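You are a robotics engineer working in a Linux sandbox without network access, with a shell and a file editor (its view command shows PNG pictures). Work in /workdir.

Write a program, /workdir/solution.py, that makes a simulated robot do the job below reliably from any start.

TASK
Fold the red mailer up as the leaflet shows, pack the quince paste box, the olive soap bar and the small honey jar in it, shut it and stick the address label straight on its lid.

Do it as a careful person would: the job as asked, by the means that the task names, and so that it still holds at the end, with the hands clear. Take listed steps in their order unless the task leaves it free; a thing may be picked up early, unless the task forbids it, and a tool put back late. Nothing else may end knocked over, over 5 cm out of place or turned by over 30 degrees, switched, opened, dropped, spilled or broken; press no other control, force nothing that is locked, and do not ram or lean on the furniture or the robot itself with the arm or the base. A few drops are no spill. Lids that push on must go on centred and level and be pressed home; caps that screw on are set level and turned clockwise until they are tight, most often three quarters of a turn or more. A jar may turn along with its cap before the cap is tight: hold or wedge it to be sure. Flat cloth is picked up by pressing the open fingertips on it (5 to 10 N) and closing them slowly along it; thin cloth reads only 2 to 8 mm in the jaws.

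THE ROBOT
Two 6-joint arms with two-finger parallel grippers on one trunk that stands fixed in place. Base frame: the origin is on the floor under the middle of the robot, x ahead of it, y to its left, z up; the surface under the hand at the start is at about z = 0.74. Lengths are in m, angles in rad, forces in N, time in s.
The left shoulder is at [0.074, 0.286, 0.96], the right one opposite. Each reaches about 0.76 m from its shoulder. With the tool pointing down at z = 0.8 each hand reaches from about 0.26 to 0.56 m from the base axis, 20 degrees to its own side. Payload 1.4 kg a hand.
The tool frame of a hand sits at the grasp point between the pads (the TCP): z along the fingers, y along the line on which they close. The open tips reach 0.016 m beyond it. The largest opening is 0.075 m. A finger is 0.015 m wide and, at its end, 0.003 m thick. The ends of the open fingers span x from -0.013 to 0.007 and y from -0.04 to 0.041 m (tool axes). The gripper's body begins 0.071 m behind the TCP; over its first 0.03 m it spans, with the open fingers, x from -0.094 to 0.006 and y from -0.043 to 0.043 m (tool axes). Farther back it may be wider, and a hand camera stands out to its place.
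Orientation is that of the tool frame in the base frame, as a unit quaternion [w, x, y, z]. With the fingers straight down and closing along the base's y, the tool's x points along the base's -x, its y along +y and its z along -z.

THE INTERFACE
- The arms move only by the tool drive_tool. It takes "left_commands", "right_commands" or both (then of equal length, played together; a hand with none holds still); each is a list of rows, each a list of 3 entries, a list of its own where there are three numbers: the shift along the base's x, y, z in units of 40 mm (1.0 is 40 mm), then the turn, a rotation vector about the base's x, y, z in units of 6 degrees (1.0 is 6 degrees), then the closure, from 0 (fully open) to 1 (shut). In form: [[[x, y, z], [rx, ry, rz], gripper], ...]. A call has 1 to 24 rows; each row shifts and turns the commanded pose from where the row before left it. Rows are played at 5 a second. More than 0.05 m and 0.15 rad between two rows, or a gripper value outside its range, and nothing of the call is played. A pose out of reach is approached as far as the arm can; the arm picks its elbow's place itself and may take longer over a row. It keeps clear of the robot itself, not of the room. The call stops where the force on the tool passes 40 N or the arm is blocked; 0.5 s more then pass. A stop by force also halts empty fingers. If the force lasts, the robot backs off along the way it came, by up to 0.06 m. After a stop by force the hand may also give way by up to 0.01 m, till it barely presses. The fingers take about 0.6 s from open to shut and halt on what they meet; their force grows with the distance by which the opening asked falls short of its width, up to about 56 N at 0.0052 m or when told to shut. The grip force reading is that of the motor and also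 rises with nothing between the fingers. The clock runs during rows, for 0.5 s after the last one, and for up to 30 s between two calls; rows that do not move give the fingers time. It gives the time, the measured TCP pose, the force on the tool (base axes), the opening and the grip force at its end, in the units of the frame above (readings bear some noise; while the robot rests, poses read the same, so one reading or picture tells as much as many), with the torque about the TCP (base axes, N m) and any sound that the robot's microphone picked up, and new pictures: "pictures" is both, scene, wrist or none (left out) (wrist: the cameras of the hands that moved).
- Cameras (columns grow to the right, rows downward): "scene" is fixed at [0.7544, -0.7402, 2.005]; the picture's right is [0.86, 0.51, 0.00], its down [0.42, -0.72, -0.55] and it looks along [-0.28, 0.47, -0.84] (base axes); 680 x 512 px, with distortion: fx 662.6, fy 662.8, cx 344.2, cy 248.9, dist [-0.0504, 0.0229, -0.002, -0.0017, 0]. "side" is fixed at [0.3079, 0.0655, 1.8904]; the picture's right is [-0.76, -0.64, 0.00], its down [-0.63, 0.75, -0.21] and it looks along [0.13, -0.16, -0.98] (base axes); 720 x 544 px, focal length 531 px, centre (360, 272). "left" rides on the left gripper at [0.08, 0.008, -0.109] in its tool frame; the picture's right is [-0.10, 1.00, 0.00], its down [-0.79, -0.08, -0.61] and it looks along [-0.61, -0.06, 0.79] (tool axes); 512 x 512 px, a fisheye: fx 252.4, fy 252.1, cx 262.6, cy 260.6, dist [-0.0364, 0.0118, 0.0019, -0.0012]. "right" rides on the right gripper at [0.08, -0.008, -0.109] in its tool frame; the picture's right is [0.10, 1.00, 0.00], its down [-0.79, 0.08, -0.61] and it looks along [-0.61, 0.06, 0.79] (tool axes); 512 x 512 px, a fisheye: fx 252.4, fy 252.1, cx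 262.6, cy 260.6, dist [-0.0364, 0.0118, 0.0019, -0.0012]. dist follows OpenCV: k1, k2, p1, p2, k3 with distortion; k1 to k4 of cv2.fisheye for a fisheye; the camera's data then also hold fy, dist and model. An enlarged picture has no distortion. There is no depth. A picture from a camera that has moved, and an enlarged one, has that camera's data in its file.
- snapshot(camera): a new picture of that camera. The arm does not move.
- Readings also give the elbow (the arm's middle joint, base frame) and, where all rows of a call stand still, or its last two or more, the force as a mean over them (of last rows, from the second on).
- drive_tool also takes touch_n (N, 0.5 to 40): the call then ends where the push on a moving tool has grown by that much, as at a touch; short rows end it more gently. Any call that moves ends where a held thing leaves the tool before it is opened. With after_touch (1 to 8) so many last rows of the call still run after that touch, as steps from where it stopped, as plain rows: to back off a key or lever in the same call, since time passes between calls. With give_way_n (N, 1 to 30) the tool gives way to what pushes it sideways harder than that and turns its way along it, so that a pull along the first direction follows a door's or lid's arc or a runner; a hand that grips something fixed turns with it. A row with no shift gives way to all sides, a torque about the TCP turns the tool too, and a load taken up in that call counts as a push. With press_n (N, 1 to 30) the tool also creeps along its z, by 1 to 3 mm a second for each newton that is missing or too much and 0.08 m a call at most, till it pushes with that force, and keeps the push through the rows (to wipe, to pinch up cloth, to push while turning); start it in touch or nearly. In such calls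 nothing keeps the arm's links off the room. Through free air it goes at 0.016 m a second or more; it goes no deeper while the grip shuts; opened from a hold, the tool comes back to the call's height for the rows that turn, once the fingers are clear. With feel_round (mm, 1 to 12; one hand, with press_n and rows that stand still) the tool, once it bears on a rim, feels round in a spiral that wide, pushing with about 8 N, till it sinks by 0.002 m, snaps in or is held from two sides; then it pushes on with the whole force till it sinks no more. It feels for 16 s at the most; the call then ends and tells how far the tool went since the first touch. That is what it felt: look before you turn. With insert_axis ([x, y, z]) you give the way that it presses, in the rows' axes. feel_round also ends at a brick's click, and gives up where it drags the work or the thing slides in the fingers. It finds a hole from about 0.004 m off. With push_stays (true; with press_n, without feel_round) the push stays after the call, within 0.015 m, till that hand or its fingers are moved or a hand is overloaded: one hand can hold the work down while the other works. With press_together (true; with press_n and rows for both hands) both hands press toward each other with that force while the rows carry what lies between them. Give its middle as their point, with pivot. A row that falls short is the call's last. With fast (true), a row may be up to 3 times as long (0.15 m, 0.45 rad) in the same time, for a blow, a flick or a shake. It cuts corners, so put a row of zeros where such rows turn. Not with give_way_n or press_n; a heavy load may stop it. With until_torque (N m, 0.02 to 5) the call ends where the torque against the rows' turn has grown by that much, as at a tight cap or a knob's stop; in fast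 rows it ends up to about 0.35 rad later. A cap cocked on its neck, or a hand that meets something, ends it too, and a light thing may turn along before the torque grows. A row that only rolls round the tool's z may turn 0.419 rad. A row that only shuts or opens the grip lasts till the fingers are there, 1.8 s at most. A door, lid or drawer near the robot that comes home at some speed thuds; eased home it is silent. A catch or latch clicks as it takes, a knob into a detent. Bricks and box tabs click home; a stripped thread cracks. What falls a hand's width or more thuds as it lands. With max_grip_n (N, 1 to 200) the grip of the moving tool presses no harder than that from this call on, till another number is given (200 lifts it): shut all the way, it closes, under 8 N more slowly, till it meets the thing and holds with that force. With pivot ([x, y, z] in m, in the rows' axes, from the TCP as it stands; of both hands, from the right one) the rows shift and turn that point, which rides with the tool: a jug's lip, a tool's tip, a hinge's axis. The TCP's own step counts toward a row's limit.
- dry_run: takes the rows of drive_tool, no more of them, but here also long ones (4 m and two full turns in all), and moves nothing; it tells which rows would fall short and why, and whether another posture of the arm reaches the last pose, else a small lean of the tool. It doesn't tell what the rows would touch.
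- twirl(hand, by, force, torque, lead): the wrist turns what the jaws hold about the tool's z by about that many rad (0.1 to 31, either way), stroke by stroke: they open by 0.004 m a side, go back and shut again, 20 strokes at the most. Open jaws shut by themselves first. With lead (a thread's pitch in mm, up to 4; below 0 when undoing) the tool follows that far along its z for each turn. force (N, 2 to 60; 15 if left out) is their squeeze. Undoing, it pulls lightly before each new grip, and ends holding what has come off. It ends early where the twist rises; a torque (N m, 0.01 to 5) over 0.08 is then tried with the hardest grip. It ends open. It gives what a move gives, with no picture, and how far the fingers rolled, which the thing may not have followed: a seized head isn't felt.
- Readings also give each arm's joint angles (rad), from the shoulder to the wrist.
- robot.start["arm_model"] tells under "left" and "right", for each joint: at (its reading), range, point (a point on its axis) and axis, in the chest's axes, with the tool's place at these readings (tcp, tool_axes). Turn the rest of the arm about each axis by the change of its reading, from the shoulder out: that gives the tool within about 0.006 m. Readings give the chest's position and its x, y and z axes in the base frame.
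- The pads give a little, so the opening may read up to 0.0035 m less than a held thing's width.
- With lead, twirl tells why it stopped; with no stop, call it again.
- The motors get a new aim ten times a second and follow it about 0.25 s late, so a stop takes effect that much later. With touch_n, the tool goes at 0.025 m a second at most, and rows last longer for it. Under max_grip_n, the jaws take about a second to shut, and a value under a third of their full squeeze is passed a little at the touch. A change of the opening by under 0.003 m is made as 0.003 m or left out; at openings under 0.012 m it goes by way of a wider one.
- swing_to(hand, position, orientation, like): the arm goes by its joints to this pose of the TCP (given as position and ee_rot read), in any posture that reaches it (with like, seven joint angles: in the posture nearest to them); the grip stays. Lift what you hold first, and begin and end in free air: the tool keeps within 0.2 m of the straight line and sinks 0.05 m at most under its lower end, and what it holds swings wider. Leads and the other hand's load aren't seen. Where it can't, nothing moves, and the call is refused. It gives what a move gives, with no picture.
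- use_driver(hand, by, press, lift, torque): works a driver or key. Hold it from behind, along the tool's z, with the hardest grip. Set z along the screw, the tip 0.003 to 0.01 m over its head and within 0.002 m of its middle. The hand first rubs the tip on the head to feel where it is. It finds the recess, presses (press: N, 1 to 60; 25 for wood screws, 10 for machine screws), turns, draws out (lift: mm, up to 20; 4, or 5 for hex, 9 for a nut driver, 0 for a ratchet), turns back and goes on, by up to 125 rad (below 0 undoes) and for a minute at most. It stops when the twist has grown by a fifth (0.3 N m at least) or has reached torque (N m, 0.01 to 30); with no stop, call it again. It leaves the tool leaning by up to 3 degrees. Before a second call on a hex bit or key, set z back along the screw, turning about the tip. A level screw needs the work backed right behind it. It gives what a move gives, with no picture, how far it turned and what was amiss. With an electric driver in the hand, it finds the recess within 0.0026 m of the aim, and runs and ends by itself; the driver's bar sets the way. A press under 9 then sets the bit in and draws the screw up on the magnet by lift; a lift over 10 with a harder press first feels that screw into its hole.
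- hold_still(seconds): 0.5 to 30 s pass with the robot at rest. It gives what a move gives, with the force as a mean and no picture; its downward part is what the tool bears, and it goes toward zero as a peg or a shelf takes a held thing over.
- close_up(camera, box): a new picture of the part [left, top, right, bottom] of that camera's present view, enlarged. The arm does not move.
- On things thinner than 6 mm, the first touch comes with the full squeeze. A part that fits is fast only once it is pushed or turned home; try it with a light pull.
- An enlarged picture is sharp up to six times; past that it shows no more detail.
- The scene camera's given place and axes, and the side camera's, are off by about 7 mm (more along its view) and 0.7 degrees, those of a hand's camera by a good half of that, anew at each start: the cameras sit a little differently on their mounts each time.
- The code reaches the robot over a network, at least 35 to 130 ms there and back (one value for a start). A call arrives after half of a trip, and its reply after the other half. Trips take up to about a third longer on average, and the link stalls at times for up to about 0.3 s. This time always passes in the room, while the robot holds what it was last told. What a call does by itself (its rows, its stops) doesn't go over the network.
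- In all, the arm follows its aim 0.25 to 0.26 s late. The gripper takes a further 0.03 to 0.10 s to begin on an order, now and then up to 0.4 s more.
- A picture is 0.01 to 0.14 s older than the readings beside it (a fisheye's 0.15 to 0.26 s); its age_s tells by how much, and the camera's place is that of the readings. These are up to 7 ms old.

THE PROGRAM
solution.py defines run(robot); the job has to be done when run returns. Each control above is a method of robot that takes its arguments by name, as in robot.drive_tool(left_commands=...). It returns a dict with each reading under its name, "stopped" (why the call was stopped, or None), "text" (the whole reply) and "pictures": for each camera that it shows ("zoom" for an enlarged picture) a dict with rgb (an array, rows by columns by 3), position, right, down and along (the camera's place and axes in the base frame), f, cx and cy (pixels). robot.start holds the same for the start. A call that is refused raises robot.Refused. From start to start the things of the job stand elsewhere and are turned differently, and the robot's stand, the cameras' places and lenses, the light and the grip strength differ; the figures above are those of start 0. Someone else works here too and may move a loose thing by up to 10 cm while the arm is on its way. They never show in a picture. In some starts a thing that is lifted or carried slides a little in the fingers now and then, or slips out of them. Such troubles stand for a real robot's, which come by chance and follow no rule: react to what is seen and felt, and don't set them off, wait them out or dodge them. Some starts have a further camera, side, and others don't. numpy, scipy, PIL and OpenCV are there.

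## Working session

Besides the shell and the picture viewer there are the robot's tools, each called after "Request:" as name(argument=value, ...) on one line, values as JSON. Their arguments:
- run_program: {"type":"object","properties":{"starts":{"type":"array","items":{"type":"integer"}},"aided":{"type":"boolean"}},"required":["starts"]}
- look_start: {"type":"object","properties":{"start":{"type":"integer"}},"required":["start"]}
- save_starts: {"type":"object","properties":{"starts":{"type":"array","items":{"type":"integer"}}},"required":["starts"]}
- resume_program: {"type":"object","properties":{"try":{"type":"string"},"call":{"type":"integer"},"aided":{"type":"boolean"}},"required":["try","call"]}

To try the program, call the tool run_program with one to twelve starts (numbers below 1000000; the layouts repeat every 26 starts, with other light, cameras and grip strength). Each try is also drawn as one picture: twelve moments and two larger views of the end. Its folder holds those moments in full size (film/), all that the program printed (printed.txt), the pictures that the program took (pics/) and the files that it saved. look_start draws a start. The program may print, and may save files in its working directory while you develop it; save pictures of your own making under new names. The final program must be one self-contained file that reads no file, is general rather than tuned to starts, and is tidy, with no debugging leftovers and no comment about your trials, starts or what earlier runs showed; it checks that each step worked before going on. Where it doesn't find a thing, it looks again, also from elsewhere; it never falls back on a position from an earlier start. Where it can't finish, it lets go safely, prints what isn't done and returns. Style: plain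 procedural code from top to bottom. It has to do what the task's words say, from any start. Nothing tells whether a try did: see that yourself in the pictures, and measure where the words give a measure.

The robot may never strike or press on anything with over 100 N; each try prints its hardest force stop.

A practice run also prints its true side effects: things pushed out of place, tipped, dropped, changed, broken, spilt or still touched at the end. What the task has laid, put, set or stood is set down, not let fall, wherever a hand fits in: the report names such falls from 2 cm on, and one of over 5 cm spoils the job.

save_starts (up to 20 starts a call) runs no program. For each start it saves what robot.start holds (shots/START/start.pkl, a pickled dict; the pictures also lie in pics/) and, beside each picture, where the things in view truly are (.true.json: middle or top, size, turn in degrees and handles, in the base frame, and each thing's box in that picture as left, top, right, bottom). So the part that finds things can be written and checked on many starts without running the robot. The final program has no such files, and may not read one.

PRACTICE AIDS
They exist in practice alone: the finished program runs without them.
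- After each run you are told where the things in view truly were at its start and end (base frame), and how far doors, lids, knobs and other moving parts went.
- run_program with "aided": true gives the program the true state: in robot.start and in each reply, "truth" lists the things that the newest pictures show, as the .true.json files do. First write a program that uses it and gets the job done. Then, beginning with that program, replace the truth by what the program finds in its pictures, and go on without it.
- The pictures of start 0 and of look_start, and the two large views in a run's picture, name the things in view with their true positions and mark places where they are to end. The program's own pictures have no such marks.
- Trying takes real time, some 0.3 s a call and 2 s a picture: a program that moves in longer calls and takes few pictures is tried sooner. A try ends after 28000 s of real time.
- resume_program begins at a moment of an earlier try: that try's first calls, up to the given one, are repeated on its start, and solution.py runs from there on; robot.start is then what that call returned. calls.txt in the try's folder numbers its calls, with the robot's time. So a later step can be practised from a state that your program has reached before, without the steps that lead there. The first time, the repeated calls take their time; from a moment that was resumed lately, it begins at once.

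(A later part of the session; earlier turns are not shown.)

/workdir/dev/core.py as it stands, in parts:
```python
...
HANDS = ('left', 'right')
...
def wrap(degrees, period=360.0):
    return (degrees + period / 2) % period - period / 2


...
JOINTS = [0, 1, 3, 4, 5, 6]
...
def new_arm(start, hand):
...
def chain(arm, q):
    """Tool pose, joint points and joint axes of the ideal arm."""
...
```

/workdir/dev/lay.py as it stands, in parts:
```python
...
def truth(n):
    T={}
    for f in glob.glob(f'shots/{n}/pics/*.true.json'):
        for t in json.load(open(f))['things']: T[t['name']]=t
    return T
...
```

View /workdir/pics/m.png

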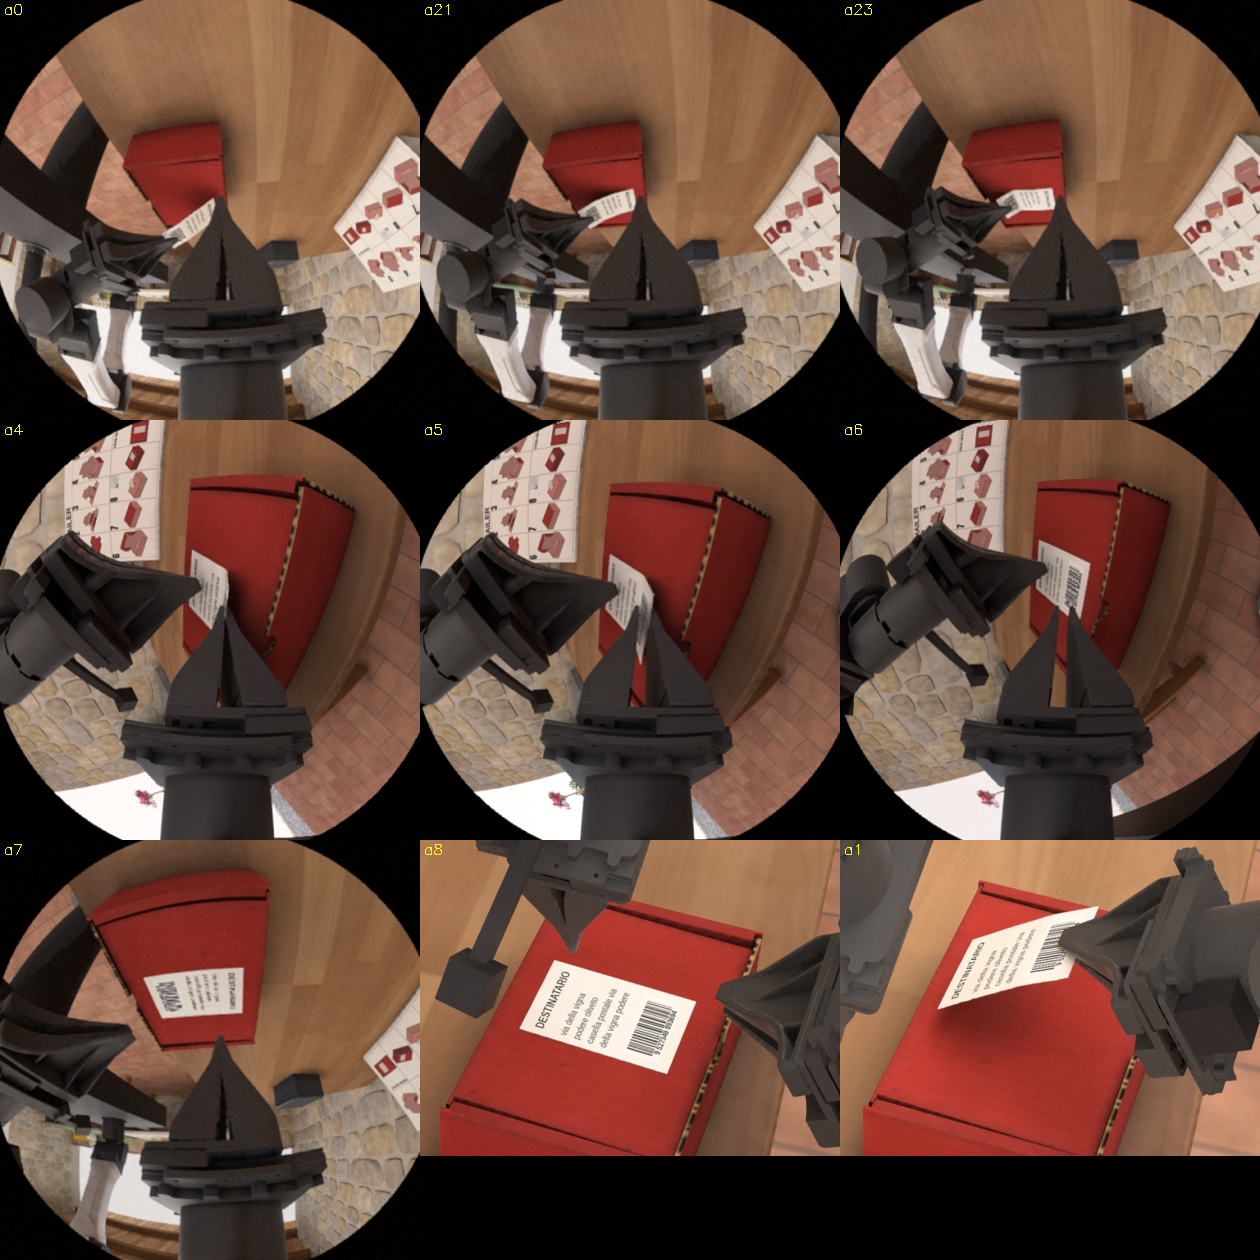

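```bash
cd /workdir; cat dev/kin.py dev/t7.py dev/t8.py dev/t9.py; python3 -c "
import pickle,numpy as np
np.set_printoptions(precision=1,suppress=True,linewidth=200)
E=pickle.load(open('dev/err6.pkl','rb'))
for h in E: print(h,E[h]*1000)
"; ls runs | head -30; du -sh runs
```

```text
import numpy as np
from scipy.spatial.transform import Rotation as Rot
def rotv(v): return Rot.from_rotvec(v).as_matrix()
def quat2R(q): return Rot.from_quat([q[1],q[2],q[3],q[0]]).as_matrix()
def R2quat(R):
    q=Rot.from_matrix(R).as_quat(); return [float(q[3]),float(q[0]),float(q[1]),float(q[2])]
def rod(a,t):
    K=np.array([[0,-a[2],a[1]],[a[2],0,-a[0]],[-a[1],a[0],0]])
    return np.eye(3)+np.sin(t)*K+(1-np.cos(t))*K@K
J=[0,1,3,4,5,6]
class Arm:
    def __init__(s,start,h):
        m=start['arm_model'][h]; c=np.array(start['chest position'])
        s.at=np.array(m['at'])[J]; s.lo,s.hi=np.array(m['range'])[J].T
        s.pt=np.array(m['point'])[J]+c; s.ax=np.array(m['axis'])[J]; s.ax/=np.linalg.norm(s.ax,axis=1)[:,None]
        s.tcp=np.array(m['tcp'])+c; u,_,v=np.linalg.svd(np.array(m['tool_axes']).T); s.R=u@v
    def fk(s,q):
        R=np.eye(3); t=np.zeros(3); P=[];A=[]
        for i in range(6):
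            P.append(R@s.pt[i]+t); A.append(R@s.ax[i])
            r=rod(s.ax[i],q[i]-s.at[i]); t=t+R@(s.pt[i]-r@s.pt[i]); R=R@r
        return R@s.tcp+t,R@s.R,np.array(P),np.array(A)
    def ik(s,p,R,q0=None,it=60):
        q=(s.at if q0 is None else q0).copy()
        for k in range(it):
            pp,RR,P,A=s.fk(q)
            e=np.r_[p-pp,0.2*Rot.from_matrix(R@RR.T).as_rotvec()]
            if np.linalg.norm(e)<2e-4: break
            Jm=np.vstack([np.cross(A,pp-P).T,0.2*A.T])
            dq=Jm.T@np.linalg.solve(Jm@Jm.T+1e-4*np.eye(6),e)
            q=np.clip(q+dq*min(1,0.4/np.abs(dq).max()),s.lo,s.hi)
        return q,np.linalg.norm(e)
import pickle,sys; sys.path.insert(0,'dev')
from dbg import *
O=pickle.load(open('dev/cal6.pkl','rb')); st6=pickle.load(open('shots/6/start.pkl','rb')); E={}
for h in HANDS:
    arm=new_arm(st6,h); o=[x for x in O if x['h']==h]
    for x in o:
        import kin; x['way']=-np.tanh((x['q']-kin.Arm(st6,h).ik(x['cmd'][0],x['cmd'][1],x['q'])[0])/0.005)
    def res(v):
        out=[]
        for x in o:
            p0,R0=chain(arm,x['q'])[:2]; p,R=true_chain(arm,x['q'],x['way'],v)[:2]
            Rc=R@turn(v[15:18])@R0.T@x['Rc0']; pc=p+R@(R0.T@(x['pc0']-p0)+v[12:15]); e=np.r_[pc-x['pc'],turn_of(Rc@x['Rc'].T)]
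            out.append(np.r_[(e[:3]+np.cross(e[3:],p-pc))/0.001,e[3:]/0.003])
        return np.r_[np.ravel(out),v/np.array([.01,.01,.01,.05,.05,.05]+[.02]*3+[.01]*3+[.004]*3+[.007]*3)]
    r=least_squares(res,np.zeros(18)); print(r.cost,r.x*1000); E[h]=r.x
pickle.dump(E,open('dev/err6.pkl','wb'))
import sys,re; sys.path.insert(0,'dev')
from fold import *
D=pickle.load(open('runs/025_start6/guard.pkl','rb')); st6=pickle.load(open('shots/6/start.pkl','rb'))
for h in HANDS: S[h]=new_arm(st6,h)
B=[];free=[];other=0
for h,Q,qo,t in D:
    m=re.search(r'\(row (\d+): ([^;]*);',t)
    if not m: free.append((h,Q[-1],qo)); continue
    if 'other arm' not in m[2] or int(m[1])<3: other+=1; continue
    i=int(m[1])-1; B.append((h,(Q[i]+Q[i-1])/2,qo))
print(len(B),len(free),other)
c=np.array([clearance(h,q,qo) for h,q,qo in B])*1000; print(np.percentile(c,[0,10,50,90,100]))
def fr(h,q):
    p,R,pts,ax=chain(S[h],q); return p,R,pts,ax
p,R,pts,ax=fr('left',S['left']['aim']); print((pts-p)@R*1000, ax@R)
FB=[(fr(h,q),fr(OTHER[h],qo)) for h,q,qo in B]; FF=[(fr(h,q),fr(OTHER[h],qo)) for h,q,qo in free]
def stack(F): return [[np.array([f[k][j] for f in F]) for j in range(4)] for k in range(2)]
FB,FF=stack(FB),stack(FF)
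def bl(f,v):
    p,R,pts,ax=f; v=v*MM; t=np.linspace(0,1,6)[:,None]
    a=v[0:2];b=v[2:4]; loc=(a+(b-a)*t); loc=np.c_[loc[:,0],0*t,loc[:,1]]
    P=[p[:,None]+np.einsum('nij,kj->nki',R,loc)]; r=[v[4]+(v[5]-v[4])*t[:,0]]
    loc=np.c_[v[6]+(v[2]-v[6])*t,0*t,v[7]+(v[3]-v[7])*t]; P.append(p[:,None]+np.einsum('nij,kj->nki',R,loc)); r.append(v[8]+(v[5]-v[8])*t[:,0])
    P.append(pts[:,3][:,None]+(pts[:,4]-pts[:,3])[:,None]*t[None]); r.append(v[9]+0*t[:,0])
    t=np.linspace(0,1,9)[:,None]; P.append(pts[:,3][:,None]+(pts[:,2]-pts[:,3])[:,None]*t[None]); r.append(v[10]+0*t[:,0])
    P.append(p[:,None]+np.einsum('nij,kj->nki',R,np.array([[v[11],0,v[12]]]))); r.append([v[13]])
    return np.concatenate(P,1),np.concatenate(r)
def cl(F,v):
    a,ra=bl(F[0],v); b,rb=bl(F[1],v); return (np.linalg.norm(a[:,:,None]-b[:,None],axis=3)-ra[:,None]-rb).min((1,2))*1000
v0=vec(-2,6,-44,-85,15,65,-44,-200,60,55,55,80,-125,20)
r=least_squares(lambda v:np.r_[cl(FB,v),np.minimum(cl(FF,v),0),(v-v0)*.1],v0,loss='soft_l1',f_scale=5)
print(r.x, np.percentile(cl(FB,r.x),[0,5,25,50,75,95,100]),np.percentile(cl(FF,r.x),[0,5,25]))
def frames(f):
    p,R,pts,ax=f; u=lambda v:v/np.linalg.norm(v,axis=1)[:,None]
    out=[(p,R)]
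    z=ax[:,5]; x=ax[:,4]; out.append((pts[:,5],np.stack([x,np.cross(z,x),z],2)))
    x=ax[:,3]; y=ax[:,4]; out.append((pts[:,3],np.stack([x,y,np.cross(x,y)],2)))
    z=u(pts[:,2]-pts[:,3]); out.append((pts[:,3],np.stack([x,np.cross(z,x),z],2)))
    return out
FR=frames(FB[0]); print('j5 in l4',np.einsum('ni,nij->nj',FB[0][2][:,4]-FR[2][0],FR[2][1])[0]*1000,'j6 in l4',np.einsum('ni,nij->nj',FB[0][2][:,5]-FR[2][0],FR[2][1])[0]*1000,'j5 in l5',np.einsum('ni,nij->nj',FB[0][2][:,4]-FR[1][0],FR[1][1])[0]*1000, np.linalg.norm(FB[0][2][0,2]-FB[0][2][0,3]))
L4=np.einsum('ni,nij->nj',FB[0][2][:,4]-FR[2][0],FR[2][1])[0]*1000
CAP=[(0,(-2,0,6),(-30,0,-50),15),(0,(-44,-20,-85),(-44,20,-85),50),(0,(-44,0,-90),(-44,0,-170),45),(0,(30,0,-115),(80,0,-125),20),(2,(0,0,0),L4,45),(3,(0,0,0),(0,0,250),45)]
v0=np.array([np.r_[c[1],c[2],c[3]] for c in CAP],float).ravel()
def bl(f,v):
    v=v.reshape(-1,7)*MM; F=frames(f); t=np.linspace(0,1,6)[:,None]; P=[];r=[]
    for c,w in zip(CAP,v):
        o,R=F[c[0]]; P.append(o[:,None]+np.einsum('nij,kj->nki',R,w[:3]+t*(w[3:6]-w[:3]))); r.append(w[6]+0*t[:,0])
    return np.concatenate(P,1),np.concatenate(r)
r=least_squares(lambda v:np.r_[cl(FB,v),np.minimum(cl(FF,v),0),(v-v0)*.15],v0,loss='soft_l1',f_scale=5)
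print(r.x.reshape(-1,7), np.percentile(cl(FB,r.x),[0,5,25,50,75,95,100]),np.percentile(cl(FF,r.x),[0,5,25]))
def bl(f,v):
    p,R,pts,ax=f; v=v*MM
    P=[pts[:,3],pts[:,4],pts[:,5],p+R@vec(-.044,0,-.09),p+R@vec(-.025,0,-.04),pts[:,2]]+[pts[:,3]+t*(pts[:,2]-pts[:,3]) for t in(.2,.4,.6,.8)]
    return np.stack(P,1),np.r_[v[:6],[v[6]]*4]
v0=vec(50,50,55,45,25,45,40)
r=least_squares(lambda v:np.r_[cl(FB,v),np.minimum(cl(FF,v),0),(v-v0)*.15],v0,loss='soft_l1',f_scale=5)
print(r.x, np.percentile(cl(FB,r.x),[0,5,25,50,75,95,100]),np.percentile(cl(FF,r.x),[0,5,25]))
import sys; sys.path.insert(0,'dev')
from fold import *
S.update(pickle.load(open('runs/030_start6/ck_c.pkl','rb')))
h,u=spot(-25,-61.5),way(0,-1)
for hx,hy,yaw,lean,roll in [(-25,15,0,15,0),(-25,20,0,0,0),(-25,20,0,0,-10),(-25,20,0,30,0),(-45,20,0,30,-10),(-25,20,-20,20,0),(-25,20,-40,20,0),(-25,20,0,20,-15)]:
    qh=reach('left',spot(hx,hy,-20),held(yaw,lean,roll),corner(lean)); out=[]
    for rl,ln in((45,0),(55,0),(55,15),(55,-15),(65,0)):
        c=[]
        for a in(90,105,160):
            w=arc(h,u,52,a,held(0,ln,rl)); q=reach('right',w['p'],w['R']); c.append(np.nan if q is None else clearance('right',q,qh)*1000)
        out.append(np.round(c))
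    print((hx,hy,yaw,lean,roll),*out)
left [ -1.4  15.4  10.9  50.  -38.5  38.7   9.5 -29.3   5.7  14.6   3.4  -2.2   1.3  -4.3   5.3  -5.1  -0.2   0.9]
right [  0.6   7.   -3.4 -58.4  -5.8  37.4  -5.3  -9.4   2.4 -12.3  -4.2  -1.   -4.1  -3.7   0.7   2.   -5.3   2.3]
002_start0
003_start0
004_start6
005_start6
006_start6
007_start6
008_start6
009_start6
010_start6
011_start6
012_start6
013_start6
014_start6
015_start6
016_start6
017_start6
018_start6
019_start6
020_start6
021_start6
022_start6
023_start6
024_start6
025_start6
026_start6
027_start6
028_start6
029_start6
030_start6
031_start6
831M	runs
```

```bash
cd /workdir; python3 dev/t7.py; python3 - <<'E'
import pickle,sys; sys.path.insert(0,'dev')
from dbg import *
from lay import truth
L=pickle.load(open('runs/075_start6/log.pkl','rb')); st6=pickle.load(open('shots/6/start.pkl','rb'))
for h in HANDS:
    arm=new_arm(st6,h); d=[(chain(arm,np.array(l['r'][h+'_joint angles'])[JOINTS])[0]-l['r'][h+'_position'])*1000 for l in L if h+'_position' in l['r']]
    print(h,np.abs(d).max(0),np.mean(d,0))
print([k for k in L[-2]['r']]); print([k for k in L[-1]['r']]); print({k:v for k,v in st6['pictures']['left'].items() if k!='rgb'})
for n in range(20):
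    T=truth(n); s=f'{n:2d}'
    for k,b in(('red mailer',0),('quince paste box',.3),('olive soap bar',.3),('small honey jar',-.3)):
        if k not in T: s+=' | ?'; continue
        t=T[k]; c=np.array(t['centre'][:2]); d=c-(.06,b); az=np.degrees(np.arctan2(d[1],d[0]))
        s+=f" | {c[0]:.2f} {c[1]:5.2f} {t['yaw']:4.0f}"+(f" d{np.linalg.norm(d):.2f}" if b else '')+(f" r{wrap(t['yaw']-az,180):3.0f}" if b>0 else '')
    print(s,[k for k in T if not k.startswith(('red','quince','olive','small','address','label'))])
E
```

```text
32.744311670460405 [ -1.4  15.4  10.9  50.  -38.5  38.7   9.5 -29.3   5.7  14.6   3.4  -2.2   1.3  -4.3   5.3  -5.1  -0.2   0.9]
31.358666377916443 [  0.6   7.   -3.4 -58.4  -5.8  37.4  -5.3  -9.4   2.4 -12.3  -4.2  -1.   -4.1  -3.7   0.7   2.   -5.3   2.3]
left [0.6 0.4 0.9] [-0.   0.1 -0.1]
right [0.5 0.4 0.6] [0.1 0.1 0.1]
['stopped', 'text', 'taken']
['stopped', 'text', '5.88 times; it has an f, cx and cy of its own']
{'position': array([0.2, 0.1, 1.1]), 'right': array([ 0.1,  1. , -0. ]), 'down': array([ 0.8, -0.1,  0.6]), 'along': array([ 0.6, -0.1, -0.8]), 'f': 252.4, 'cx': 262.6, 'cy': 260.6, 'fy': 252.1, 'dist': array([-0.,  0.,  0., -0.]), 'model': 'fisheye', 'age_s': 0.201}
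 0 | 0.45 -0.15   24 | 0.34  0.19   38 d0.30 r 59 | 0.38  0.37 -172 d0.33 r -4 | 0.37 -0.42  -92 d0.33 []
 1 | 0.39  0.10  -92 | 0.41  0.41  -14 d0.36 r-32 | 0.54  0.50  -22 d0.52 r-45 | 0.51 -0.22  172 d0.46 []
 2 | 0.47 -0.07   74 | 0.35  0.35  -93 d0.30 r 77 | 0.61  0.27  -76 d0.55 r-72 | 0.28 -0.37 -166 d0.23 []
 3 | 0.33  0.04  -80 | 0.26  0.45  131 d0.25 r-85 | 0.36  0.36  -65 d0.30 r-76 | 0.25 -0.28 -104 d0.19 []
 4 | 0.48 -0.04  -39 | 0.54  0.34  136 d0.48 r-48 | 0.41  0.23  -79 d0.35 r-67 | 0.46 -0.48  -63 d0.43 []
 5 | 0.43 -0.02  -96 | 0.47  0.32 -131 d0.41 r 46 | 0.34  0.24  144 d0.28 r-25 | 0.33 -0.39  123 d0.28 []
 6 | 0.38 -0.05  -84 | 0.56  0.31  170 d0.50 r-11 | 0.34  0.34   68 d0.28 r 60 | 0.40 -0.47 -104 d0.38 []
 7 | 0.54 -0.16   87 | 0.31  0.20 -162 d0.27 r 39 | 0.44  0.29 -176 d0.38 r  5 | 0.35 -0.33  -85 d0.29 []
 8 | 0.51 -0.13   87 | 0.35  0.26  117 d0.30 r-55 | 0.46  0.30  117 d0.40 r-63 | 0.29 -0.48   89 d0.29 []
 9 | 0.55 -0.00   65 | 0.50  0.35  169 d0.44 r-17 | 0.68  0.29  136 d0.62 r-43 | 0.42 -0.26   22 d0.36 []
10 | 0.54 -0.04  135 | 0.52  0.33   30 d0.46 r 26 | 0.35  0.27   70 d0.29 r 76 | 0.34 -0.33   -6 d0.28 []
11 | 0.37 -0.01  132 | 0.59  0.25 -162 d0.54 r 23 | 0.31  0.33   32 d0.25 r 26 | 0.55 -0.26 -147 d0.49 []
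12 | 0.48 -0.04  130 | 0.46  0.26  135 d0.40 r-39 | 0.30  0.28   57 d0.24 r 61 | 0.42 -0.44  -49 d0.38 []
13 | 0.40  0.21 -169 | 0.28  0.38   42 d0.23 r 22 | 0.44  0.43  -71 d0.40 r 90 | 0.34 -0.23  153 d0.29 []
14 | 0.46 -0.04  -51 | 0.43  0.40  155 d0.38 r-40 | 0.65  0.26   31 d0.59 r 35 | 0.36 -0.44 -132 d0.33 []
15 | 0.40  0.01  118 | 0.31  0.45 -111 d0.29 r 38 | 0.42  0.31    2 d0.36 r -0 | 0.34 -0.35   15 d0.28 []
16 | 0.39 -0.01  126 | 0.28  0.32   17 d0.22 r 12 | 0.46  0.30  142 d0.40 r-38 | 0.59 -0.35  -55 d0.53 []
17 | 0.41  0.04 -175 | 0.27  0.39   60 d0.23 r 36 | 0.41  0.24  100 d0.35 r-71 | 0.24 -0.15   23 d0.23 []
18 | 0.45  0.08 -123 | 0.53  0.36   42 d0.47 r 35 | 0.34  0.30 -103 d0.28 r 76 | 0.34 -0.23 -114 d0.29 []
19 | 0.41  0.06  -99 | 0.62  0.35  177 d0.57 r -8 | 0.47  0.42 -176 d0.43 r-12 | 0.38 -0.40 -126 d0.34 []
```

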